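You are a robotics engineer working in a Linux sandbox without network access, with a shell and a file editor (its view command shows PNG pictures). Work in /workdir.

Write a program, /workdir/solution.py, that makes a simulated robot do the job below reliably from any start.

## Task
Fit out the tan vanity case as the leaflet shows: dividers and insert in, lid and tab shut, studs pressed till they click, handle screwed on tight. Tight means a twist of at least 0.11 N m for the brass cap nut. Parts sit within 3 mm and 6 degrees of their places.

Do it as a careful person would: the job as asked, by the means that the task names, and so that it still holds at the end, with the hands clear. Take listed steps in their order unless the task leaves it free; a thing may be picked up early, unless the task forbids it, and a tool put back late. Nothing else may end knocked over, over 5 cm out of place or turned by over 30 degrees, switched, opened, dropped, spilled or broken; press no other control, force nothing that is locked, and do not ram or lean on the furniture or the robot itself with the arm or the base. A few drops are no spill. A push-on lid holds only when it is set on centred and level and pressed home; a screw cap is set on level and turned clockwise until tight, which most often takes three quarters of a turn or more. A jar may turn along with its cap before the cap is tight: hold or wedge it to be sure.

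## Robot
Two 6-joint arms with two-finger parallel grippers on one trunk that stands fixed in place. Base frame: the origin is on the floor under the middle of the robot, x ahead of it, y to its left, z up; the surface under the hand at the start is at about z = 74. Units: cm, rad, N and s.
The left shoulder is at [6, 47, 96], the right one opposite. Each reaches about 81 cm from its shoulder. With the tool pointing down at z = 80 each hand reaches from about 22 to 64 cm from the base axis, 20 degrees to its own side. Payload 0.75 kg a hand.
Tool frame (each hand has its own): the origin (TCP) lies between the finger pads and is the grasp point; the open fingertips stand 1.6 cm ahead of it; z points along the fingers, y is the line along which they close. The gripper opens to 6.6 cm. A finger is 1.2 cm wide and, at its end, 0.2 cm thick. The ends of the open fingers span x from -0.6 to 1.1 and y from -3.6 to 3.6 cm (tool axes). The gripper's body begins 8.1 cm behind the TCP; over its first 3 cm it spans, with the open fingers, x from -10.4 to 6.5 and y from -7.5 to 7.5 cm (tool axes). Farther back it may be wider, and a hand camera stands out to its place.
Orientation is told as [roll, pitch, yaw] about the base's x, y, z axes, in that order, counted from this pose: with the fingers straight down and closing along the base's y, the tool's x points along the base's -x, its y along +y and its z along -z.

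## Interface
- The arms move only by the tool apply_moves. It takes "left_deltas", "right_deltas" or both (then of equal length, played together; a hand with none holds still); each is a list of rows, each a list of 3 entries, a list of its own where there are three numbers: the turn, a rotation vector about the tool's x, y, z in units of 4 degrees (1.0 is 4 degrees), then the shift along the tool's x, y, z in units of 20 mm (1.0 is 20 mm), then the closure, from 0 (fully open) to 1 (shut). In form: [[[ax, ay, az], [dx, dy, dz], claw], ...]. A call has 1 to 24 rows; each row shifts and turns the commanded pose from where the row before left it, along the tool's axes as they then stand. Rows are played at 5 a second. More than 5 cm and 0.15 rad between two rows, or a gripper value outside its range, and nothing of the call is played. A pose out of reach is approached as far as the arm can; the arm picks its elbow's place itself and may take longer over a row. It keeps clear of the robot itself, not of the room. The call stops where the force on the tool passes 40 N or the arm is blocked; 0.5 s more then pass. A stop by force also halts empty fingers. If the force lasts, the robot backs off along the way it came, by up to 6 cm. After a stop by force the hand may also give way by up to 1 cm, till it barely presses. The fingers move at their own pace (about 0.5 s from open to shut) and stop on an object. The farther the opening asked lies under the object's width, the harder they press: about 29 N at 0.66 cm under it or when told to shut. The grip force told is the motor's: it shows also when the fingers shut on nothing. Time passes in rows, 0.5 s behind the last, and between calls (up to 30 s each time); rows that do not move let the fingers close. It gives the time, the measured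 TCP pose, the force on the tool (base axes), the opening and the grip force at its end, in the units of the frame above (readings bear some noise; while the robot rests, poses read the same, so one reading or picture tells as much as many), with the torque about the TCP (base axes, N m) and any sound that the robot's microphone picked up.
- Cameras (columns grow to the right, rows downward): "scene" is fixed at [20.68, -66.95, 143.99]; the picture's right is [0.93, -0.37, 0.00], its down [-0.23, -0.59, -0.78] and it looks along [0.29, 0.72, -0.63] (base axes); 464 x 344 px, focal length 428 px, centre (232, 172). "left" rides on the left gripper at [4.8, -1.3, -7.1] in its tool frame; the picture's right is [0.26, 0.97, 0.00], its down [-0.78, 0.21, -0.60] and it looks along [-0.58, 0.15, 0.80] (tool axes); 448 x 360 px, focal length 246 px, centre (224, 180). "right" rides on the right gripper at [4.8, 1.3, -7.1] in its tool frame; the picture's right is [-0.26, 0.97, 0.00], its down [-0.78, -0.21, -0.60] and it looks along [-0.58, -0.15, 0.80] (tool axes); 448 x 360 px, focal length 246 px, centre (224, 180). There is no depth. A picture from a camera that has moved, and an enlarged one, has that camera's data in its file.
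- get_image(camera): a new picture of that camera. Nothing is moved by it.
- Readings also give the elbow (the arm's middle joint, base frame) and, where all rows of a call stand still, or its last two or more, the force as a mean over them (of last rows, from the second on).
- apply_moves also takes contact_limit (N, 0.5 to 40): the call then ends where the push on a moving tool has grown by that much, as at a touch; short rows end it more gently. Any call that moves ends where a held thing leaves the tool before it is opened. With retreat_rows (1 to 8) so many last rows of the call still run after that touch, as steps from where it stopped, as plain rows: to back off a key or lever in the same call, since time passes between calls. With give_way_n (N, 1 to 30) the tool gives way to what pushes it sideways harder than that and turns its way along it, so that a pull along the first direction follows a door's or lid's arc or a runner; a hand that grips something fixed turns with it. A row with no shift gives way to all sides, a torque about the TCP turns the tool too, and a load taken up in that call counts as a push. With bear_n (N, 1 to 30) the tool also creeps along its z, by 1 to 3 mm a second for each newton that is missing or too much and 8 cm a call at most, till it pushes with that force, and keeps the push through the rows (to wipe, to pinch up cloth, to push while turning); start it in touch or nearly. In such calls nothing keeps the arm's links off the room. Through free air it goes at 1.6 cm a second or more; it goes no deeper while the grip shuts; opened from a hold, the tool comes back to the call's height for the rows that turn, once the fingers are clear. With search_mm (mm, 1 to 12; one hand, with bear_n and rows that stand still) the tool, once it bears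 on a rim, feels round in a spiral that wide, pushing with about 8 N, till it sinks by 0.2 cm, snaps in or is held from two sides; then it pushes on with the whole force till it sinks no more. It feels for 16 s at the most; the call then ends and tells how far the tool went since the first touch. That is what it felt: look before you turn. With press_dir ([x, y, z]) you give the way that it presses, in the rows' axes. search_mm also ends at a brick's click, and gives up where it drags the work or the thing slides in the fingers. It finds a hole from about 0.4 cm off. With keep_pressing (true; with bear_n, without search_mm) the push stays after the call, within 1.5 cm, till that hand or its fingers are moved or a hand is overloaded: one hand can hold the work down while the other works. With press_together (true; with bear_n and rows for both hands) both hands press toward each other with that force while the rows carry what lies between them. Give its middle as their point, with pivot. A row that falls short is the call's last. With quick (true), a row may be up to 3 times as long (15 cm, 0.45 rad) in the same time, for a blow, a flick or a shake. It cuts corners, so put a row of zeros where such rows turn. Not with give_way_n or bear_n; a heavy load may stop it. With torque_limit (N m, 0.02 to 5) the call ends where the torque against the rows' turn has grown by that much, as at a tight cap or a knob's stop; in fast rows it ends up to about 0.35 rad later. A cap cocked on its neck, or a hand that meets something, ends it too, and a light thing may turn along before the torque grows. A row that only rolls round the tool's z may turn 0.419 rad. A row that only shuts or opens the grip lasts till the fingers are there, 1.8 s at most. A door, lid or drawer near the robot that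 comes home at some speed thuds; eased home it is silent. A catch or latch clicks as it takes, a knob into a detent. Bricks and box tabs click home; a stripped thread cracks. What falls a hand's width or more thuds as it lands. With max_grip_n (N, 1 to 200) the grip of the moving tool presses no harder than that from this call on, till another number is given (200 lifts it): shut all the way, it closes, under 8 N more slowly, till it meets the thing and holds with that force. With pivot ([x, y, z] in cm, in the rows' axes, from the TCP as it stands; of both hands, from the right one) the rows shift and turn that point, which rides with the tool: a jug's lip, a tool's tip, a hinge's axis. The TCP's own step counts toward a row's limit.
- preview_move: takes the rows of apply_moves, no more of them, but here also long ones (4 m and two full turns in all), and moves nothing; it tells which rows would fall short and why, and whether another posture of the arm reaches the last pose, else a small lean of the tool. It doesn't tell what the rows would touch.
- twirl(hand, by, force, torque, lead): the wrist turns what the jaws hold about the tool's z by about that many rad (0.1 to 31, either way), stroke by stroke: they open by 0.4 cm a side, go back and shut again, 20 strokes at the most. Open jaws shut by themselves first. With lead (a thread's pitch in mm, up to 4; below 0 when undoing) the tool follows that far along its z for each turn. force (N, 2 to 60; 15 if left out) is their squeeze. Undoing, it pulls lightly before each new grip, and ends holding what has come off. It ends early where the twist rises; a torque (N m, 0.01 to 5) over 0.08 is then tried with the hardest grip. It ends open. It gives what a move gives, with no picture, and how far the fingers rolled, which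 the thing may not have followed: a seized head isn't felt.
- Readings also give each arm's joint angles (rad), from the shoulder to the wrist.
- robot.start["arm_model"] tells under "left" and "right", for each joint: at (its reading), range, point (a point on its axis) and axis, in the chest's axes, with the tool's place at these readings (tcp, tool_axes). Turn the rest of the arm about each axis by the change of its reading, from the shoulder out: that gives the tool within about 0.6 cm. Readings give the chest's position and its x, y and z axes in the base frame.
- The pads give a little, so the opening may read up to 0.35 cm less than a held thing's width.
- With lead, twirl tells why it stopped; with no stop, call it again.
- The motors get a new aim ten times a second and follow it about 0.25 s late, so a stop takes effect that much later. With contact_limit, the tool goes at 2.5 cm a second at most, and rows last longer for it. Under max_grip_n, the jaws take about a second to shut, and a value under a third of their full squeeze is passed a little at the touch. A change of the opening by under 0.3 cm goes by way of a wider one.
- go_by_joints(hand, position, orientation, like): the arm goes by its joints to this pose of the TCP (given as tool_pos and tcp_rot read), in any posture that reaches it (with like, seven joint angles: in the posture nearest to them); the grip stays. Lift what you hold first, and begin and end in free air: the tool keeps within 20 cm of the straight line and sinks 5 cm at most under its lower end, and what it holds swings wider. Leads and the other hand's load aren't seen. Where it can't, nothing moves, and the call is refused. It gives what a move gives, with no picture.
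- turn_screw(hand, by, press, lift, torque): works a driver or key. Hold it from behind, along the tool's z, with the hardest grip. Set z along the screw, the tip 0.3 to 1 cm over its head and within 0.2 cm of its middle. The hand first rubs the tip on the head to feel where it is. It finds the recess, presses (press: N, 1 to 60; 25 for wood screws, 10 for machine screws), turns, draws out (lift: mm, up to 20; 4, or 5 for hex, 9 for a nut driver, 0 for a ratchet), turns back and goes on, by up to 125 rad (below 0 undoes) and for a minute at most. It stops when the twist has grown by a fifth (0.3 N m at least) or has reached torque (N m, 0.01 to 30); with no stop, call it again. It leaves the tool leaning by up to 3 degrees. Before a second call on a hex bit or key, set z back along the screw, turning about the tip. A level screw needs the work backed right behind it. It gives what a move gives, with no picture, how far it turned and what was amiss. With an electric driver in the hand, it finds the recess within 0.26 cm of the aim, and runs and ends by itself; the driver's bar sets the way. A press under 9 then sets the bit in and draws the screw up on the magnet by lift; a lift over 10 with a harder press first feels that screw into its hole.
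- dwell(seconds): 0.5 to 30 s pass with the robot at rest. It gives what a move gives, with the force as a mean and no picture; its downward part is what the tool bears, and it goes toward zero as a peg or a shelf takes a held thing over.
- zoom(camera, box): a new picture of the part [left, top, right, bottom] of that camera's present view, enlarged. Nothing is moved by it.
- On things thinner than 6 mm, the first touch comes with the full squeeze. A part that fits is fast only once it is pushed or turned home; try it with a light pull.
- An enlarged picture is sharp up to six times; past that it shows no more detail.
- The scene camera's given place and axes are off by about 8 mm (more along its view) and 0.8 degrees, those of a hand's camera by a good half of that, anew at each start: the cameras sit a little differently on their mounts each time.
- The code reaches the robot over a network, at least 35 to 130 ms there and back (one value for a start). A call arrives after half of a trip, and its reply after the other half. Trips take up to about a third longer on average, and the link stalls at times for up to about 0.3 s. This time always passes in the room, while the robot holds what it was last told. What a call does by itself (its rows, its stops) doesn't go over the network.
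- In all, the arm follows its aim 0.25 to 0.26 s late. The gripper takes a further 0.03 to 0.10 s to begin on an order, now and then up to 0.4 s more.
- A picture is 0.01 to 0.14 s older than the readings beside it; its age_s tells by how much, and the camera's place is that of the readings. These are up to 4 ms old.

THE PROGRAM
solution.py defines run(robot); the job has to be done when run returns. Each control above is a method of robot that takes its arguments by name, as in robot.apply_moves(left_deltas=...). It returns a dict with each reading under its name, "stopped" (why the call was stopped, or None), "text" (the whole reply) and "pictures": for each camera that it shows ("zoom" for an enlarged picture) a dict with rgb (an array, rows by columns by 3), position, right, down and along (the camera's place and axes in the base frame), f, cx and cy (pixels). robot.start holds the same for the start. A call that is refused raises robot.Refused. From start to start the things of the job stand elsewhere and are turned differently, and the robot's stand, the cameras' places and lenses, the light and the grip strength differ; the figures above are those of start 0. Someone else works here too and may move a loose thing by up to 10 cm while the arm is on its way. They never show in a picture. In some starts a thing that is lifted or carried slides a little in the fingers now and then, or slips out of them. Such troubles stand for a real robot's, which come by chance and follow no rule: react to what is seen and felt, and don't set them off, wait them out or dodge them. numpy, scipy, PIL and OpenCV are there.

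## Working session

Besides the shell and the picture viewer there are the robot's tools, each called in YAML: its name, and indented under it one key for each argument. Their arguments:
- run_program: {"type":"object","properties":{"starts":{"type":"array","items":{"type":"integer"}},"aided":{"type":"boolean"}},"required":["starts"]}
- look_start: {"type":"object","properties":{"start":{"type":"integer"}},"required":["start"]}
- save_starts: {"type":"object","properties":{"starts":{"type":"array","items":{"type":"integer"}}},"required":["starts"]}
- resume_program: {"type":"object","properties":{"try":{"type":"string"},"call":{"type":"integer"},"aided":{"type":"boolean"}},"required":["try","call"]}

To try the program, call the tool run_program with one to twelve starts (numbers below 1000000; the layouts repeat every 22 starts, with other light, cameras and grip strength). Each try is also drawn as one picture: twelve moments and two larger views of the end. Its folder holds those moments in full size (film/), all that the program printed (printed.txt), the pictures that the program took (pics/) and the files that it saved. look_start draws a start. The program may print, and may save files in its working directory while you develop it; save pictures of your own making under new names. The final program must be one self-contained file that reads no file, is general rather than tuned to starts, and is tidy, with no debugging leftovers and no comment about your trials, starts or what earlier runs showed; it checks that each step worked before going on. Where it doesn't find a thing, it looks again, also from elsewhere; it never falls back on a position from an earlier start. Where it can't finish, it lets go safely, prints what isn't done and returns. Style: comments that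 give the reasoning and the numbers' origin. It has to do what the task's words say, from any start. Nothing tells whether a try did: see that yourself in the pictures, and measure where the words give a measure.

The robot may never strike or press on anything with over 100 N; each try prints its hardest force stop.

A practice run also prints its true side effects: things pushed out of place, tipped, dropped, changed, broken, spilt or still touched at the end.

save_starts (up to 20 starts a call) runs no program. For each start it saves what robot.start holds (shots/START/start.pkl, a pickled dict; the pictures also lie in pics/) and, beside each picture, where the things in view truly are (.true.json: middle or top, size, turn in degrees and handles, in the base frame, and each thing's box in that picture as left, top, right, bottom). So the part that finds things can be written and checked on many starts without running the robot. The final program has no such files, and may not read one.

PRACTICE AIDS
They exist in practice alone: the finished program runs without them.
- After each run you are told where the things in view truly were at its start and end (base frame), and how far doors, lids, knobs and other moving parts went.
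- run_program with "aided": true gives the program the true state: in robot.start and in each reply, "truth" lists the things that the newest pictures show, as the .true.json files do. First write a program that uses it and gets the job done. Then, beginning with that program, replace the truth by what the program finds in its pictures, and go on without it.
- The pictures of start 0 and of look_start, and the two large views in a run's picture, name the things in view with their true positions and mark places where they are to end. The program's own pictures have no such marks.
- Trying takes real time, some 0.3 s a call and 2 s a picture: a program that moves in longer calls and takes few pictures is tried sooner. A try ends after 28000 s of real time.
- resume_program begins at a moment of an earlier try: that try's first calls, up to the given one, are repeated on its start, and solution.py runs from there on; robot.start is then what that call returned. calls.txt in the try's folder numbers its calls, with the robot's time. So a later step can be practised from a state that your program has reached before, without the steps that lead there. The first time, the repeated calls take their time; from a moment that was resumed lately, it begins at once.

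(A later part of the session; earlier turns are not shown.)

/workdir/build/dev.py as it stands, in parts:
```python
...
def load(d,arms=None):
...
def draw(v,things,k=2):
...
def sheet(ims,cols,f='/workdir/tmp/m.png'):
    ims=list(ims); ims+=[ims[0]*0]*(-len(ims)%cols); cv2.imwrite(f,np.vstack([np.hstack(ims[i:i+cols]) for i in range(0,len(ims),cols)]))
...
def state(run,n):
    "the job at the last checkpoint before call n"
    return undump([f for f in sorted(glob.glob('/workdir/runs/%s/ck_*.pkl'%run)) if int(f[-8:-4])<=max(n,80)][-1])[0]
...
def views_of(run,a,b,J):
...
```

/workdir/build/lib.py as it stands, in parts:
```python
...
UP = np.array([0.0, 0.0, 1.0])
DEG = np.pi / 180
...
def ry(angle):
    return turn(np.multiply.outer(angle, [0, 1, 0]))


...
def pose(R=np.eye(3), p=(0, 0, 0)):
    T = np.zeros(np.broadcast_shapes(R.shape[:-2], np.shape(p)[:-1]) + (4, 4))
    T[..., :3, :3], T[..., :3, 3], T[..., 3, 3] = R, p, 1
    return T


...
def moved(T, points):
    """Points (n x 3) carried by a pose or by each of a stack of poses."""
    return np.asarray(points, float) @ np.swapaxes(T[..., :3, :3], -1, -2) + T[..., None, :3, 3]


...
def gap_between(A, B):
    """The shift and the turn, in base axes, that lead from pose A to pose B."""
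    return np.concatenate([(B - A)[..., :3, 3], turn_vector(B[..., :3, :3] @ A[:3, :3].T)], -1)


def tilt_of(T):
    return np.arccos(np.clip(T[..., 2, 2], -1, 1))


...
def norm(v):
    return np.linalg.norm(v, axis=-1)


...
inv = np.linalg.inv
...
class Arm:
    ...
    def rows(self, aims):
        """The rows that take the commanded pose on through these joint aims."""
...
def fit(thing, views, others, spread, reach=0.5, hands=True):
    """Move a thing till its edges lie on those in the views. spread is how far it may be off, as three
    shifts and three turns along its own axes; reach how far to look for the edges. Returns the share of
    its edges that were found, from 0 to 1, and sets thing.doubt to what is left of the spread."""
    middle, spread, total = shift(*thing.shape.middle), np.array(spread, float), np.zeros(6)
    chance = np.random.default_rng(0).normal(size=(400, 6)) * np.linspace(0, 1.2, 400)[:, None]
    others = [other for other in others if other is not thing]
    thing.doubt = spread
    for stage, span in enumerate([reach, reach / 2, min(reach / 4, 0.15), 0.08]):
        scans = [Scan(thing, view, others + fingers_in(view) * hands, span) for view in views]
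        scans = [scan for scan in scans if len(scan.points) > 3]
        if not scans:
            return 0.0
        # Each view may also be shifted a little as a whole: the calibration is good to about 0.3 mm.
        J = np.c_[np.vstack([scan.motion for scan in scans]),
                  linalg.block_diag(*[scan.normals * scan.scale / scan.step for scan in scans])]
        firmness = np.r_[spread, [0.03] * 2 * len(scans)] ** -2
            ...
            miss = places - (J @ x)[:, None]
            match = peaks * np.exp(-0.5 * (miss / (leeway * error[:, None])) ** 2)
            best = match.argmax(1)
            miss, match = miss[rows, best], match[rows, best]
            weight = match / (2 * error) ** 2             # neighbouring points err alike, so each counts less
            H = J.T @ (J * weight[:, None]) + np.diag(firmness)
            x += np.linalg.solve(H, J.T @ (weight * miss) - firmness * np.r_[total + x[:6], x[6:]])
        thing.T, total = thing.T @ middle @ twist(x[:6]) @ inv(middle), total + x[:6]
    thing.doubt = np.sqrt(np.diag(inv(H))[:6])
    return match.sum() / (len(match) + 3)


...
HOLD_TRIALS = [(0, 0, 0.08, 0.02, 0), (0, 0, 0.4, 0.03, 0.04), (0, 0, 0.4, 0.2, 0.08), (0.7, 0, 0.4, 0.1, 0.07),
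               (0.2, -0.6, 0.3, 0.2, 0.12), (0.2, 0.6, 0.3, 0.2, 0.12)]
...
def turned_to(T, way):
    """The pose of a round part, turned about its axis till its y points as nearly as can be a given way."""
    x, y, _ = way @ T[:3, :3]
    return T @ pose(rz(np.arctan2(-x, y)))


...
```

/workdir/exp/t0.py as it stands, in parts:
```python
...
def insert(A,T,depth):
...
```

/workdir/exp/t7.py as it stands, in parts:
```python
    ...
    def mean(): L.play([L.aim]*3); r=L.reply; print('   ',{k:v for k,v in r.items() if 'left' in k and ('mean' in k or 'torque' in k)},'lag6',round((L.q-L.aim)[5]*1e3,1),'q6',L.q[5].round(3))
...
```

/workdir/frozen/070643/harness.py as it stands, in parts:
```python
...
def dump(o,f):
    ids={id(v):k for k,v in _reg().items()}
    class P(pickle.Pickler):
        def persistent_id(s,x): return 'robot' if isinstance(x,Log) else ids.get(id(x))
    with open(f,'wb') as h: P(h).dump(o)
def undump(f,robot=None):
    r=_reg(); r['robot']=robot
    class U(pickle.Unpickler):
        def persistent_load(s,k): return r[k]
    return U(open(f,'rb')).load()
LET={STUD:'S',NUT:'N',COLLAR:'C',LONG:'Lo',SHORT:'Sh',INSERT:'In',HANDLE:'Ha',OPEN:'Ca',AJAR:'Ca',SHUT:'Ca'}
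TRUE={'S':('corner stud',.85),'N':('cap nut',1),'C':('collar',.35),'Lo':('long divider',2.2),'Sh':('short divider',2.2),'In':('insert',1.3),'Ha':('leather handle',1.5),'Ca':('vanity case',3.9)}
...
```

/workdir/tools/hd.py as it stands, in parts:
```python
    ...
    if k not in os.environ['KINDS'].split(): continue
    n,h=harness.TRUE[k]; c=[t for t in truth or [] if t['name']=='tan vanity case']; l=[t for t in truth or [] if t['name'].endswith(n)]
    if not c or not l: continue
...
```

View /workdir/tmp/m.png

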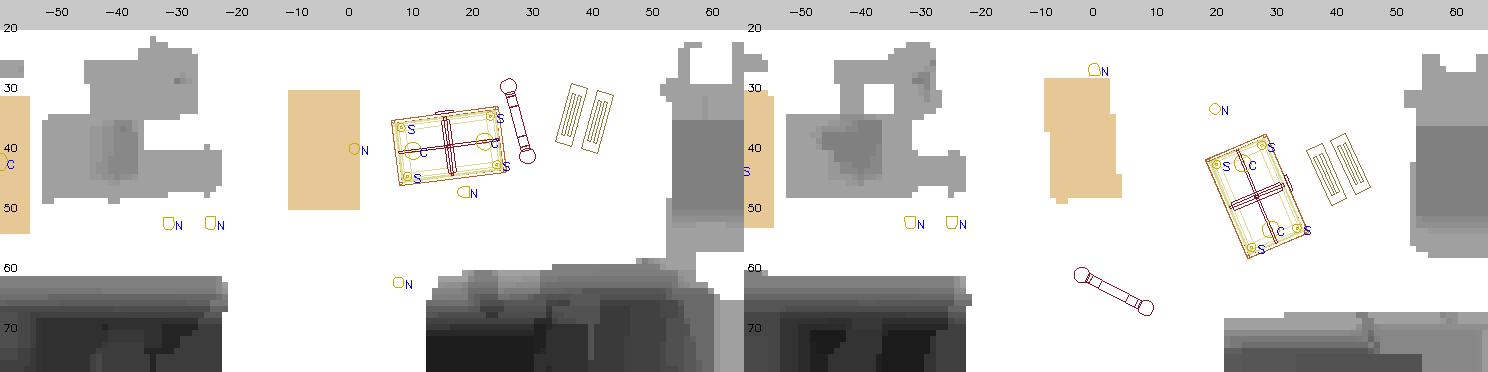

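```bash
cd /workdir; sed -n 1,95p src/55_find.py; cat > tmp/t1.py <<'E'
from dev import *
r='033_start21'; J=state(r,600); V=views_of(r,617,634,J)
sheet([draw(v,[],1) for v in V if v.f>300][:4],4)
E
cd build; python - <../tmp/t1.py
```

```text
# ---------------------------------------------------------------- finding things

ROOM = np.array([[16, -58, TABLE - 1], [78, 66, TABLE + 25]])     # the part of the table that the arms can reach
# How brass parts may lie other than upright: their tilt, and in how many directions that is tried.
TIPPED = [(STUD, 90, 8), (STUD, 165, 3), (STUD, 180, 1), (NUT, 90, 8), (NUT, 180, 1), (COLLAR, 35, 6), (COLLAR, 80, 5)]


class Votes:
    """A grid over a box of space that tells how much each cell looks like something in the views that
    show it. judge(view, colours, expected) gives each pixel's likeness and the weight of its vote;
    expected is the material of the known thing that the pixel should show."""

    def __init__(self, views, known, box, cell, judge):
        self.low, self.cell = box[0], cell
        self.places = np.stack(np.meshgrid(*[np.arange(a, b, cell) for a, b in box.T], indexing="ij"), -1)
        flat = self.places.reshape(len(self.places), -1, 3).astype(np.float32)
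        total, count = np.zeros((2,) + flat.shape[:2], np.float32)
        for view in views:
            coarse = np.mgrid[1.5:view.size[0]:4, 1.5:view.size[1]:4].T
            depth, expected = [
                np.kron(values.reshape(coarse.shape[:2]), np.ones((4, 4)))[:view.size[1], :view.size[0]] for values in
                cast(view.camera[:3, 3], view.rays(coarse).reshape(-1, 3), known + fingers_in(view))[:2]]
            like, weight = judge(view.rgb / view.arm.white, expected)
            local = cv2.transform(flat, inv(view.camera)[:3])
            pixels = local[..., :2] / np.maximum(local[..., 2:], 0.1) * view.f + view.centre.astype(np.float32)
            seen = cv2.remap(np.dstack([like, weight, np.minimum(depth, 999)]).astype(np.float32), pixels, None,
                             cv2.INTER_NEAREST)
            weight = seen[..., 1] * (np.einsum("...i,...i", local, local) < seen[..., 2] ** 2) * (local[..., 2] > 3)
            total, count = total + weight * seen[..., 0], count + weight
        self.share, self.count = [values.reshape(self.places.shape[:3]) for values in (total / (count + 0.5), count)]

    def at(self, points):
        return ndimage.map_coordinates(self.share, np.moveaxis(points - self.low, -1, 0) / self.cell, order=1)


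def votes_for(shape, views, known, box, cell):
    """Votes for a shape's materials. Pixels that a known thing of such a material explains don't vote."""
    wanted = list({piece.material for piece in shape.core.pieces} - {DARK})

    def judge(colours, expected):
        explained = cv2.dilate(np.isin(expected, wanted).astype(np.uint8), np.ones((5, 5)))
        return materials(colours)[..., wanted].max(2), 1 - explained

    return Votes(views, known, box, cell, judge)


def guesses(shape, votes, tilt, tried):
    """Up to three distinct poses, with scores, at which a shape is well voted for and the space round it
    is not, away from the things already tried. It lies tipped by tilt about its length, or anyhow if that is None.
    The search is by evolution: the better of many random poses are kept and varied by ever smaller steps."""
    chance = np.random.default_rng(0)
    solid, halo = shape.layer(-0.3, 0, 60), shape.layer(1.2 * votes.cell, 2 * votes.cell + 0.05 * shape.radius, 60)

    def score(T):
        return votes.at(moved(T, solid)).mean(-1) - 0.7 * votes.at(moved(T, halo)).mean(-1)

    number, places = int(500 * shape.radius), votes.places.reshape(-1, 3)
    odds = votes.share.ravel().astype(float) ** 6 + 1e-12
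    for thing in tried:
        odds[thing.distance(places, 1.5) < 1.5] = 0
    seeds = chance.choice(places, number, p=odds / odds.sum())
    R = Rotation.random(number, 0).as_matrix() if tilt is None else rz(chance.uniform(0, 7, number)) @ rx(tilt)
    T = pose(R, seeds) @ pose(p=-chance.choice(solid, number))
    freedom = np.r_[1, 1, 1, np.array([tilt is None, tilt is None, 1]) * 1.5 / shape.radius] * votes.cell
    scores = score(T)
    for keep, step in zip(np.geomspace(number / 10, 12, 14).astype(int), np.geomspace(2, 0.15, 14)):
        T = T[np.argsort(-scores)[:keep], None]
        change = chance.normal(size=(keep, 12, 6)) * np.linspace(0, step, 12)[:, None] * freedom
        middle = pose(p=moved(T, [shape.middle])[..., 0, :])
        T = middle @ twist(change) @ inv(middle) @ T
        scores = score(T)
        T, scores = T[np.arange(keep), scores.argmax(1)], scores.max(1)
    found = []
    for k in np.argsort(-scores):
        if all(shape.distance(moved(inv(other) @ T[k], shape.corners)).max() > 1.5 * votes.cell for _, other in found):
            found.append((scores[k], T[k]))
    return found[:3]


def best_views(views, place, known, count=10):
    """The views that show a place largest, with nothing in front of it."""
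    def shows(view):
        sight = place - view.camera[:3, 3]
        return (view.holds(view.project(place), 10) and view.local(place)[2] > 3
                and cast(view.camera[:3, 3], unit(sight[None]), known + fingers_in(view))[0][0] > norm(sight) - 1)

    return sorted(filter(shows, views), key=lambda view: view.local(place)[2] / view.f)[:count]


def find(shapes, views, known, box, tilts=(0, np.pi / 2, np.pi, None)):
    """The thing of one of these shapes that best explains what the views show in a box, or None."""
    cell = 0.5 if shapes[0].radius < 11 else 0.8
    votes, best, top, tried = votes_for(shapes[0], views, known, box, cell), None, 0, []
```

View /workdir/tmp/m.png

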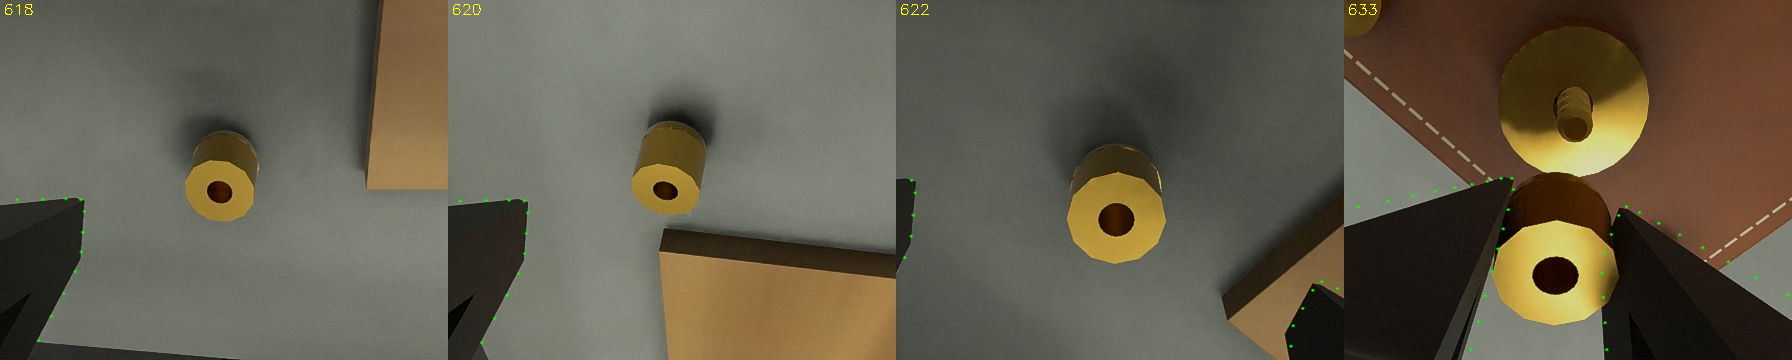

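```bash
cd /workdir; grep -n "doubt" src/*.py | cut -c1-140; grep -n "class Thing" -A22 src/40_shapes.py; python - <<'E'
import sys; sys.path.insert(0,'/workdir/tools'); from ed import *
sub("    thing.doubt = spread\n","    thing.shown = 0\n")
sub("    thing.doubt = np.sqrt(np.diag(inv(H))[:6])\n","    thing.shown = len(match)\n")
sub("and sets thing.doubt to what is left of the spread.","and sets thing.shown to the number of edge points looked for.")
E
tools/mk; cat > tmp/t1.py <<'E'
from dev import *
import harness
R=[]
for f in sorted(glob.glob('/workdir/runs/03[1-9]_*/hold_*.pkl'))[int(os.environ['K'])::2]:
    view,things,truth,case=undump(f); A=view.arm; p=A.load; k=LET[p.shape]
    if k not in 'SNC': continue
    tip=view.camera@inv(A.mount)@A.fingers; start=turned_to(tip@A.hold,tip[:3,1]); across=abs(tip[:3,1]@start[:3,:3])>.7; rows=[]
    for sunk, swung, slide, swing, handicap in HOLD_TRIALS:
        p.T = tip @ pose(ry(swung), sunk * UP) @ inv(tip) @ start
        q=fit(p,[view],things,np.r_[np.where(across, 0.04, slide), np.where(across, swing, 0.012)],.25+slide)
        rows.append([q,p.shown,*gap_between(inv(tip) @ start, inv(tip) @ p.T)[[0, 2, 4]] * [10, 10, 57]])
    R.append((f,k,np.array(rows)))
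pickle.dump(R,open('/workdir/tmp/holds%s.pkl'%os.environ['K'],'wb'))
E
cp tmp/t1.py tools/h1.py; time tools/two h1; cat > tmp/t2.py <<'E'
from dev import *
R=sorted(sum([pickle.load(open('/workdir/tmp/holds%d.pkl'%k,'rb')) for k in(0,1)],[]),key=lambda r:r[0]); H=np.array(HOLD_TRIALS)[:,4]; print(len(R))
for f,k,r in R:
    a=(r[:,0]-H).argmax(); s=(r[:,0]-.15)*(r[:,1]+3)/(r[0,1]+3)+.15; b=(s-H).argmax()
    if max(norm(r[x,2:]*[1,1,.3]) for x in(a,b))>1.6: print(f[14:-4].replace('start','').replace('hold_',''),k,a,b,r[:,0],r[:,1].astype(int),r[a,2:].round(1),r[b,2:].round(1) if a!=b else '')
E
cd build; python - <../tmp/t2.py
```

```text
src/50_fit.py:100:    its edges that were found, from 0 to 1, and sets thing.doubt to what is left of the spread."""
src/50_fit.py:104:    thing.doubt = spread
src/50_fit.py:132:    thing.doubt = np.sqrt(np.diag(inv(H))[:6])
src/55_find.py:112:                    merit = refine(thing, 4, 2 * cell) + score / 2 - 0.05 * (tilt != 0)   # in doubt, it stands upright
src/55_find.py:130:    doubt, tipped in all directions. A stud's head looks much the same any way up. Only its pin tells, which
72:class Thing:
73-    """A shape at a pose."""
74-    quality = 0.0                     # how well pictures last bore that out, from 0 to 1
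75-    troubles = 0                      # how often it could not be taken
76-
77-    def __init__(self, shape, T):
78-        self.shape, self.T = shape, T
79-
80-    @property
81-    def middle(self):
82-        return moved(self.T, [self.shape.middle])[0]
83-
84-    def distance(self, points, far=3.0):
85-        """Distance from each point, but far at the most."""
86-        out, local = np.full(points.shape[:-1], far), moved(inv(self.T), points)
87-        near = (abs(local - self.shape.middle) < np.ptp(self.shape.corners, axis=0) / 2 + far).all(-1)
88-        if near.any():
89-            out[near] = np.minimum(self.shape.distance(local[near]), far)
90-        return out
91-
92-
93-def cast(origin, rays, things):
94-    """Distance and material of what each ray meets first, and its number among the things."""
434
031_0/0769 N 1 5 [0.18 0.26 0.27 0.26 0.2  0.34] [25 24 25 26 29 31] [-2.3  1.6 -0.1] [ 0.8  3.1 35.6]
031_2/0319 S 2 2 [0.38 0.4  0.47 0.46 0.47 0.29] [33 38 35 33 35 37] [ -1.3  -1.7 -11.6] 
031_2/0383 S 0 1 [0.52 0.54 0.57 0.56 0.57 0.34] [33 35 33 33 33 36] [ 0.2 -0.4 -0.2] [ 0.9 -1.9 -0.1]
031_2/0394 S 0 2 [0.42 0.42 0.5  0.43 0.45 0.26] [33 34 34 34 35 38] [ 0.2 -0.2 -0.1] [ -2.5  -1.4 -12.4]
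031_2/0455 S 0 4 [0.28 0.28 0.32 0.27 0.39 0.29] [28 29 32 27 41 39] [-0.7 -0.4 -0. ] [ -6.5  -2.  -35.2]
031_2/1014 N 1 1 [0.22 0.3  0.29 0.25 0.18 0.15] [26 27 27 26 28 24] [ 0.6 -1.5  0. ] 
032_24/0426 C 0 0 [0.63 0.66 0.67 0.67 0.32 0.67] [85 83 83 83 90 84] [0.4 1.9 3.8] 
032_26/0839 N 2 2 [0.45 0.46 0.59 0.46 0.48 0.39] [27 27 28 27 29 30] [-0.2 -1.7 -7.5] 
032_28/0262 S 1 1 [0.44 0.5  0.5  0.48 0.39 0.39] [36 35 36 36 40 33] [ 1.3 -1.9 -0.2] 
032_28/0420 S 0 1 [0.54 0.57 0.57 0.56 0.41 0.37] [50 53 54 54 56 52] [ 0.2 -0.7 -0.1] [ 1.1 -2.3 -0.3]
032_29/0519 N 1 1 [0.27 0.34 0.31 0.32 0.22 0.34] [29 29 27 27 29 31] [ 0.8 -1.9  0.1] 
032_30/0318 S 0 0 [0.6  0.6  0.6  0.6  0.49 0.6 ] [34 34 34 36 42 35] [-1.6 -0.6  0.3] 
032_30/0345 S 1 1 [0.36 0.42 0.43 0.41 0.27 0.33] [34 38 38 38 42 35] [ 0.7 -3.  -0.2] 
032_30/0653 N 1 1 [0.63 0.72 0.67 0.68 0.38 0.36] [28 29 29 28 32 31] [ 1.3 -2.9  0.2] 
032_31/0301 S 0 1 [0.41 0.43 0.42 0.41 0.42 0.31] [33 37 37 33 34 41] [ 0.6 -0.1 -0.1] [ 1.3 -1.1 -0.1]
032_33/0504 S 2 0 [0.5  0.51 0.59 0.57 0.59 0.32] [54 54 49 46 42 56] [  1.3   0.7 -13.6] [ 0.2 -0.4  0. ]
032_33/1056 S 0 1 [0.48 0.51 0.51 0.5  0.58 0.32] [51 52 52 45 46 53] [ 0.2 -0.3 -0. ] [ 1.  -1.8 -0.1]
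032_33/1147 S 1 1 [0.48 0.53 0.57 0.51 0.59 0.28] [51 51 47 47 44 53] [ 1.5 -2.  -0.1] 
032_33/1178 S 2 0 [0.51 0.51 0.6  0.56 0.61 0.33] [53 54 47 47 45 55] [  1.8   0.6 -14.3] [ 0.5 -0.4  0.1]
033_12/0453 S 2 0 [0.57 0.57 0.69 0.68 0.45 0.69] [38 38 34 34 40 36] [ 1.9  3.2 12. ] [0.3 0.2 0.1]
033_15/0561 N 0 0 [0.46 0.47 0.46 0.45 0.41 0.42] [33 33 33 33 31 33] [-1.7 -1.  -0. ] 
033_19/0289 S 2 0 [0.43 0.41 0.51 0.47 0.5  0.29] [38 35 32 30 36 27] [ -2.9   1.9 -13. ] [ 0.7  0.6 -0.3]
033_19/0328 S 2 2 [0.48 0.55 0.65 0.62 0.45 0.64] [38 37 35 35 42 34] [-0.7  3.9 11.3] 
033_19/0416 S 0 1 [0.56 0.58 0.58 0.57 0.49 0.53] [33 35 35 35 37 34] [-0.2 -0.7  0.1] [ 0.4 -2.3 -0. ]
033_19/0464 S 1 1 [0.19 0.54 0.56 0.17 0.34 0.48] [34 34 34 28 36 34] [-2.1 -6.4  0.1] 
real	0m20.738s
user	0m38.284s
sys	0m0.406s
```

```bash
cd /workdir; cat > tmp/t2.py <<'E'
from dev import *
import harness
R=sorted(sum([pickle.load(open('/workdir/tmp/holds%d.pkl'%k,'rb')) for k in(0,1)],[]),key=lambda r:r[0]); H=np.array(HOLD_TRIALS)[:,4]; O=[]
for f,k,r in R:
    view,things,truth,case=undump(f); A=view.arm
    n,h=harness.TRUE[k]; c=[t for t in truth or [] if t['name']=='tan vanity case']; l=[t for t in truth or [] if t['name'].endswith(n)]
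    if not l: continue
    tip=view.camera@inv(A.mount)@A.fingers; off=moved(case.T,[[0,0,3.9]])[0]-c[0]['centre'] if c else np.zeros(3)
    m=moved(tip@A.hold,[[0,0,h]])[0]-off; t=min(l,key=lambda t:norm(m-t['centre'])); e=((t['centre']-m)@tip[:3,:3]*10)[[0,2]]
    if norm(e)>15: continue
    dt=(t.get('tilt') or 0)-tilt_of(tip@A.hold)/DEG; near=bool(c) and norm((m-c[0]['centre'])[:2])<12; a=(r[:,0]-H).argmax()
    if near: O.append((k,*e,*r[0,2:4],*r[a,2:4]))
    if abs(dt)>3 or near and norm(e)>2.2: print(f[14:-4].replace('start','').replace('hold_',''),k,near,e.round(1),'tilt %.0f (bel %.0f)'%(t.get('tilt') or 0,tilt_of(tip@A.hold)/DEG),r[:,0],r[a,2:].round(1))
for k in 'SNC':
    X=np.array([o[1:] for o in O if o[0]==k]); print(k,len(X),X.mean(0),X.std(0),np.corrcoef(X[:,0],X[:,2])[0,1])
E
cd build; python - <../tmp/t2.py
```

```text
031_0/0599 C True [-1.2 -2.2] tilt 0 (bel 0) [0.55 0.55 0.55 0.54 0.28 0.55] [-0.9 -0.6 -0.5]
031_1/0289 S True [-0.4 -1.1] tilt 4 (bel 0) [0.56 0.57 0.57 0.55 0.44 0.49] [-0.6 -0.7  0. ]
031_2/0329 S True [1.4 0.1] tilt 11 (bel 0) [0.47 0.48 0.48 0.49 0.35 0.44] [ 0.  -0.1  0. ]
031_2/0333 S True [ 1.  -0.3] tilt 12 (bel 1) [0.5  0.49 0.49 0.5  0.49 0.32] [-0.   0.1 -0.1]
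031_2/0344 S True [0.8 0.1] tilt 11 (bel 1) [0.51 0.51 0.51 0.49 0.28 0.31] [-0.1  0.  -0.1]
031_2/0455 S True [-3.4 -1. ] tilt 90 (bel 0) [0.28 0.28 0.32 0.27 0.39 0.29] [-0.7 -0.4 -0. ]
031_2/0466 S True [-1.9 -1.1] tilt 90 (bel 1) [0.35 0.36 0.37 0.33 0.38 0.33] [-0.2 -0.  -0. ]
031_3/0331 S True [ 2.1 -2.1] tilt 1 (bel 1) [0.53 0.56 0.56 0.54 0.36 0.44] [ 0.8  0.1 -0.1]
032_24/0426 C True [0.2 2.9] tilt 5 (bel 1) [0.63 0.66 0.67 0.67 0.32 0.67] [0.4 1.9 3.8]
032_27/0429 C True [-3.3  1. ] tilt 1 (bel 1) [0.51 0.53 0.52 0.53 0.2  0.11] [-1.6 -0.2  0.2]
032_27/0436 C True [-1.8  1.9] tilt 0 (bel 1) [0.57 0.56 0.57 0.57 0.21 0.19] [-0.4  0.3  0.2]
032_28/0326 S True [-2.2  0.9] tilt 1 (bel 0) [0.53 0.52 0.53 0.56 0.41 0.52] [-0.6  0.  -0.1]
032_28/0571 C True [-0.   1.5] tilt 5 (bel 1) [0.53 0.54 0.54 0.55 0.39 0.31] [ 0.4  0.2 -1.2]
032_29/0313 S True [ 2.3 -0.9] tilt 1 (bel 1) [0.49 0.51 0.51 0.49 0.44 0.43] [ 0.1 -0.  -0.1]
032_30/0289 S True [-0.8 -2.1] tilt 0 (bel 0) [0.41 0.41 0.43 0.42 0.33 0.32] [-0.5 -0.4 -0. ]
032_30/0345 S True [-0.7 -3.5] tilt 3 (bel 0) [0.36 0.42 0.43 0.41 0.27 0.33] [ 0.7 -3.  -0.2]
032_31/0301 S True [ 2.2 -0.2] tilt 2 (bel 1) [0.41 0.43 0.42 0.41 0.42 0.31] [ 0.6 -0.1 -0.1]
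032_31/0334 S True [ 2.3 -1.9] tilt 1 (bel 1) [0.47 0.5  0.49 0.48 0.4  0.44] [ 0.  -0.3 -0.1]
032_31/0671 N True [ 2.8 -0.9] tilt 2 (bel 1) [0.23 0.24 0.27 0.24 0.16 0.16] [0.5 0.2 0.1]
032_32/0392 S True [-2.1 -1. ] tilt 1 (bel 0) [0.4  0.39 0.41 0.39 0.28 0.31] [-0.4 -0.2  0. ]
S 89 [-0.12 -0.74 -0.11 -0.11 -0.12 -0.17] [1.04 0.71 0.41 0.25 0.45 0.47] 0.6870457341012564
N 45 [-0.34  0.01 -0.06 -0.08 -0.07 -0.09] [0.94 0.58 0.27 0.16 0.45 0.45] 0.6344317733410603
C 48 [-0.17 -0.25 -0.12 -0.09 -0.12 -0.09] [0.93 0.92 0.46 0.39 0.46 0.39] 0.5939057699318206
```

```bash
cd /workdir; wc -l src/*; cat src/70_hands*
```

```text
    89 src/00_head.py
   285 src/10_arm.py
    58 src/20_view.py
   108 src/30_calib.py
   152 src/40_shapes.py
    73 src/45_kit.py
   133 src/50_fit.py
   159 src/55_find.py
   197 src/60_bench.py
   231 src/65_sight.py
   230 src/70_hands.py
   274 src/75_case.py
   343 src/80_job.py
  2332 total


# ---------------------------------------------------------------- taking hold and setting down

def pinches(places, headings, tilts, depth):
    """Fingertip poses in a part's frame that pinch it at places, with their tilts (degrees) about the line
    along which the fingers close. The tips go depth beyond the place; less when tilted, as a corner dips."""
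    rows = list(itertools.product(places, headings, tilts))
    poses = [pose(rz(heading * DEG) @ ry(tilt * DEG) @ DOWN, place)
             @ shift(z=depth - 0.25 * abs(np.sin(tilt * DEG)) * (not 50 < abs(tilt) < 110))
             for place, heading, tilt in rows]
    return np.array(poses)


ALL_ROUND = range(0, 360, 30)
SLANTS = (0, -10, 10, -20, 20, -30, 30, -40, 40)
ANY_SLANT = SLANTS + tuple(s * tilt for s in (-1, 1) for tilt in (45, 55, 65, 90, 115, 130, 140, 150, 170))
# For each part: its width between the fingers and the ways to pinch it. Dividers are held a little off
# their middle: the long one has its notch there, and the short one then shows its end to the camera.
GRIPS = {
    LONG: (0.4, pinches([(x, 0, 3.3) for x in (-1.2, 1.2)], (0, 180), SLANTS, 0.5)),
    SHORT: (0.4, np.vstack([pinches([(-s, 0, 3.3)], [90 - 90 * s], SLANTS, 0.5) for s in (-1, 1)])),
    INSERT: (1.32, pinches([(0, y, 1.9) for y in (0, -1.3, 1.3)], (90, 270), SLANTS, 0.6)),
    HANDLE: (1.52, pinches([(0, 0, 2.65)], (0, 180), SLANTS, 0.55)),
    STUD: (1.38, pinches([(0, 0, 1.1)], ALL_ROUND, ANY_SLANT, 0.25)),
    COLLAR: (2.8, pinches([(0, 0, 0.42)], ALL_ROUND, SLANTS + (-48, 48), 0.25)),
    # A nut that is to be spun must sit on the last joint's axis, which misses the fingertips' middle.
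    NUT: (1.76, np.vstack([pinches([(0, 0, 0.7)], ALL_ROUND, [0], 0.35) @ shift(0.28),
                           pinches([(0, 0, 0.7)], ALL_ROUND, ANY_SLANT[1:], 0.45)])),
}
# Trials for a held part: how far it has sunk and swung, the spreads of both, and a handicap.
HOLD_TRIALS = [(0, 0, 0.08, 0.02, 0), (0, 0, 0.4, 0.03, 0.04), (0, 0, 0.4, 0.2, 0.08), (0.7, 0, 0.4, 0.1, 0.07),
               (0.2, -0.6, 0.3, 0.2, 0.12), (0.2, 0.6, 0.3, 0.2, 0.12)]
# The leans at which a tipped part may be let go, and their costs. A nut or collar rights itself from a good lean;
# a stud on its pin does not. Beyond 114 degrees a stud rolls onto its head.
LEANS = {STUD: {0: 0, 90: 9, 105: 10, 165: 45}, NUT: {0: 0, 12: 0.5, 22: 1.5, 90: 9}, COLLAR: {0: 0, 20: 1}}
HOVER = 3.5                           # how far the fingertips stand back before they close in, and after


def likenesses(kind):
    """The turns that leave a part as it is."""
    return pose(rz(np.array(ALL_ROUND if kind in BRASSES else [0, 180]) * DEG))


def resting(kind, lean):
    """The pose of a part that touches the ground under it, tipped by so many degrees."""
    return pose(ry(lean * DEG), -(kind.corners @ ry(lean * DEG)[2]).min() * UP)


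def from_above(T):
    """Whether the fingers point well down, with both tips at about the same height."""
    return (T[..., 2, 2] < -0.55) & (abs(T[..., 2, 1]) < 0.3)


def turned_to(T, way):
    """The pose of a round part, turned about its axis till its y points as nearly as can be a given way."""
    x, y, _ = way @ T[:3, :3]
    return T @ pose(rz(np.arctan2(-x, y)))


class Handler(Watcher):
    """Picks parts up, carries them and sets them down."""

    def visit(self, arm, T, opening, things, rise):
        """The effort of having the fingertips at each pose T, of coming in along the fingers and of rising."""
        cost = self.bench.effort(arm, T, opening, things)
        for aside in (T @ shift(z=-HOVER), shift(z=rise) @ T):
            able = np.isfinite(cost)
            cost[able] += self.bench.effort(arm, aside[able], opening, things) / 2 if able.any() else 0
        return cost

    def grips(self, arm, part, things):
        """The ways to take hold of a part as it lies, the best first: costs, poses in its frame, and openings."""
        kind = kind_of(part)
        if kind is COLLAR and part.T[2, 2] < 0:
            part.T = part.T @ pose(rx(np.pi), 2 * COLLAR.middle)
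        if kind in BRASSES and 0.2 < tilt_of(part.T) < 2.9:
            part.T = turned_to(part.T, np.cross(UP, part.T[:3, 2]))
        width, G = GRIPS[kind]
        if kind in (STUD, NUT) and abs(part.T[2, 2]) < 0.4:           # on its side, it can also be pinched askew
            middle = shift(*kind.pieces[0].middle)
            G = np.vstack([middle @ pose(rx(skew * DEG)) @ inv(middle) @ G for skew in (0, 25, -25, 48, -48)])
        G = G[from_above(part.T @ G)]
        rise = 3.0 if kind in STOOD else 2.0
        wide, narrow = [self.visit(arm, part.T @ G, width + room, things, rise) for room in (1.8, 0.7)]
        cost = np.minimum(wide, narrow + 0.7) + (tilt_of(part.T @ G @ pose(DOWN)) / 0.6) ** 2 + 6 * abs(G[:, 2, 1])
        for T in self.failed_grips:
            cost += 8 * (norm(gap_between(T, part.T @ G) * [1, 1, 1, 3, 3, 3]) < 2) if len(G) else 0
        best = np.argsort(cost)[:np.isfinite(cost).sum()]
        return cost[best], G[best], width + np.where(wide < narrow + 0.7, 1.8, 0.7)[best]

    def plan(self, arm, part, targets, extra=0.0, things=None, most_tilt=np.pi):
        """The easiest way for an arm to bring a part to one of the target poses, each with an extra
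        cost: its cost, the grip, the opening and the target."""
        cost, G, openings = self.grips(arm, part, self.bench.others(part))
        # A round part may arrive spun any way. Counted from the side that the hand comes from, many grips are alike.
        spins = pose(rz(-np.arctan2(G[:, 1, 2], G[:, 0, 2] + 1e-6) * (part.shape in BRASSES)))
        keep = np.unique((spins @ G).round(3) + 0.0, return_index=True, axis=0)[1]
        keep = keep[tilt_of(G[keep] @ pose(DOWN)) < most_tilt]
        if not len(keep) or not len(targets):
            return np.inf, None, None, None
        T = targets @ (spins @ G)[keep, None]
        rough = cost[keep, None] + np.where(from_above(T), (tilt_of(T @ pose(DOWN)) / 0.4) ** 2, np.inf) + extra
        pairs = np.unravel_index(np.argsort(rough + strain(arm.solve(T)), axis=None)[:400], rough.shape)
        total = rough[pairs] + self.visit(arm, T[pairs], GRIPS[kind_of(part)][0] + 0.8,
                                          self.bench.others(part) + (things or []), 2.5)
        grip, target = keep[pairs[0][total.argmin()]], pairs[1][total.argmin()]
        return total.min(), G[grip], openings[grip], targets[target] @ spins[grip]

    def pick(self, arm, part, G, opening, width):
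        """Take hold of a part. The last picture shows whether it is still where it was."""
        self.use(arm).opening = min(opening + 2.5, WIDEST)
        self.bench.go(arm, part.T @ G @ shift(z=-HOVER))
        before, view = part.T, snap(arm, (part.T @ G)[:3, 3], 5 * part.shape.radius + 2)
        quality = fit(part, [view], self.bench.things, [0.15, 0.15, 0.05, 0.01, 0.01, 0.01], 0.4)
        note("hover", round(quality, 2), gap_between(before, part.T) * [10, 10, 10, 57, 57, 57], part)
        if quality < max(0.25, part.quality / 2) or norm((part.T - before)[:3, 3]) > 0.45:
            raise Setback("the %s is not where it was" % NAMES[kind_of(part)])
        arm.grip(opening)
        arm.glide(part.T @ G @ shift(z=-0.5), 0.8)
        arm.settle(part.T @ G, 0.07, 5)
        gap = arm.grip(0)
        note("grip", gap)
        if not -0.4 < gap - width < 0.2 + 0.6 * abs(G[2, 1]) or gap < 0.12:       # the pads give by up to 0.35 cm
            self.failed_grips.append(part.T @ G)
            raise Setback("the fingers shut to %.2f cm, not on the %s" % (gap, NAMES[kind_of(part)]))
        if part.shape in STOOD.values():
            self.bench.things.append(Thing(SEAT, part.T))
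        # The closing fingers centre the part and square it to their faces.
        x, _, z, _, pitch, _ = gap_between(np.eye(4), inv(arm.tip()) @ part.T @ G)
        arm.load, arm.hold, part.shape = part, pose(ry(pitch), [x, 0, z]) @ inv(G), kind_of(part)

    def lift(self, arm, part, G, opening):
        self.pick(arm, part, G, opening, GRIPS[kind_of(part)][0])
        arm.glide(shift(z=3.0 if part.shape in STOOD else 2.0) @ arm.tip())

    def check_hold(self, arm, view):
        """Measure how the part sits in the fingers. It can slide along their faces and turn between them.
        The farther a trial strays from what was believed, the better it must fit the picture."""
        part, tip = arm.load, view.camera @ inv(arm.mount) @ arm.fingers
        start = turned_to(tip @ arm.hold, tip[:3, 1]) if part.shape in BRASSES else tip @ arm.hold
        across, results = abs(tip[:3, 1] @ start[:3, :3]) > 0.7, [(0.2, start)]
        for sunk, swung, slide, swing, handicap in HOLD_TRIALS:
            part.T = tip @ pose(ry(swung), sunk * UP) @ inv(tip) @ start
            spread = np.r_[np.where(across, 0.04, slide), np.where(across, swing, 0.012)]
            if part.shape is INSERT:  # its roll looks the same all along, so the picture can't tell a shift that way
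                spread[1] = 0.03
            results.append((fit(part, [view], self.bench.things, spread, 0.25 + slide) - handicap, part.T))
        _, part.T = max(results, key=lambda result: result[0])
        note("hold", np.array([r[0] for r in results[1:]]), gap_between(inv(tip) @ start, inv(tip) @ part.T)[[0, 2, 4]] * [10, 10, 57], part)
        arm.hold = inv(tip) @ part.T

    def let_go(self, arm):
        """Open a little and draw back along the fingers."""
        if arm.load:
            arm.load.T, arm.load = arm.tip() @ arm.hold, None
        arm.press(0, 2)               # so that a push that is left doesn't make the hand jump
        arm.grip(min(arm.gap + 1.0, WIDEST))
        arm.glide(arm.tip() @ shift(z=-HOVER), 0.7)

    def free_places(self, part, things):
        """Poses in which a part can be left on the bare table for the left hand, and their costs."""
        places = np.mgrid[20:60:2.0, -14:52:2.0, TABLE:TABLE + 1].reshape(3, -1).T
        kind = kind_of(part)
        T = pose(rz(np.arange(0, 1 if kind in BRASSES else 180, 30) * DEG), places[:, None]).reshape(-1, 4, 4)
        cost = 2 * strain(self.left.solve(pose(DOWN, T[:, :3, 3] + UP))) + 0.03 * norm(T[:, :3, 3] - part.middle)
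        skin = moved(T, kind.skin)
        room = np.min([self.bench.bareness(skin)] + [thing.distance(skin + up * UP, 6.0) + up / 6 for up in (0, 12)
                                                     for thing in self.bench.others(part) + things], (0, 2))
        cost += np.where(room > 1, 0.15 * (6 - np.minimum(room, 6)) ** 2, np.inf)
        return T, cost

    def relay(self, part, things=()):
        """Move a loose part to where the left hand can take it well, clear also of the further things. The hand
        can lean by 45 degrees either way, so a part on its side is stood up, and one on its head is laid down.
        Where there is no room for that, it is only moved."""
        kind, things = kind_of(part), list(things)
        places, costs = self.free_places(part, things)
        leans = LEANS[kind] if kind in LEANS and tilt_of(part.T) > 0.3 else {0: 0}
        plans = []
        for arm in self.arms:
            reach = np.maximum(norm((places[:, :3, 3] - arm.shoulder)[:, :2]) - 53, 0)
            best = np.argsort(costs + (reach / 5) ** 2)[:20 * len(leans):len(leans)]
            targets, extras = [], []
            for lean, price in leans.items():
                T = (places[best, None] @ likenesses(kind)).reshape(-1, 4, 4)
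                targets.append(T @ resting(kind, lean))
                extras.append(np.repeat(costs[best], len(T) // len(best)) + price)
                if lean > 45:         # there must be room for the slanting grip that comes next
                    rest, G = resting(kind, 90 * round(lean / 90)), GRIPS[kind][1]
                    G = G[from_above(rest @ G) & (abs(tilt_of(rest) - tilt_of(G @ pose(DOWN)) - 45 * DEG) < 0.1)]
                    extras[-1] += self.visit(self.left, T[:, None] @ rest @ G[:4], 3.0,
                                             self.bench.others(part) + things, 2.0).min(1)
            plans.append((arm, *self.plan(arm, part, np.vstack(targets), np.concatenate(extras), things)))
        arm, cost, G, opening, target = min(plans, key=lambda plan: plan[1])
        if np.isinf(cost):
            raise Setback("neither hand can take the %s" % NAMES[kind])
        note("relay", arm.name, cost, target[:3, 3], tilt_of(target) / DEG, tilt_of(G @ pose(DOWN)) / DEG)
        self.lift(arm, part, G, opening)
        self.set_down(arm, target)
        part.troubles = 0

    def set_down(self, arm, target):
        self.bench.go(arm, shift(z=2.5) @ target @ inv(arm.hold))
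        self.check_hold(arm, snap(arm, arm.tip()[:3, 3], 5 * arm.load.shape.radius))
        if arm.load.shape in BRASSES:
            target = turned_to(target, (arm.tip() @ arm.hold)[:3, 1])
        T = target @ inv(arm.hold)
        arm.glide(shift(z=0.5) @ T)
        arm.dip(T, 0.1)
        self.let_go(arm)

    def put_aside(self, arm):
        """Stand what a hand holds on the bare table."""
        places, costs = self.free_places(arm.load, [])
        best = np.argsort(costs)[:30]
        T = places[best, None] @ likenesses(arm.load.shape)
        cost = self.visit(arm, T @ inv(arm.hold), arm.gap + 1, self.bench.others(arm.load), 2.5) + costs[best, None]
        self.set_down(arm, T.reshape(-1, 4, 4)[cost.argmin()])

    def fetch(self, kind, seats, most_tilt=np.pi):
        """Get a part into the left hand, held so that it can be brought to one of the poses in the case."""
        for patience in (5, 9, 16, 30):                 # an awkward grip is put up with if relaying didn't help
            part = self.locate(kind)
            cost, G, opening, _ = self.plan(self.left, part, self.case.T @ seats, most_tilt=most_tilt)
            note("fetch", cost, G is not None and tilt_of(G @ pose(DOWN)) / DEG)
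            if cost < patience + 12 * (kind not in BRASSES) + 30 * (kind in STOOD):      # dividers can't stand alone
                return self.lift(self.left, part, G, opening)
            self.relay(part)
        raise Setback("the %s can't be taken as it must be held" % NAMES[kind])
```

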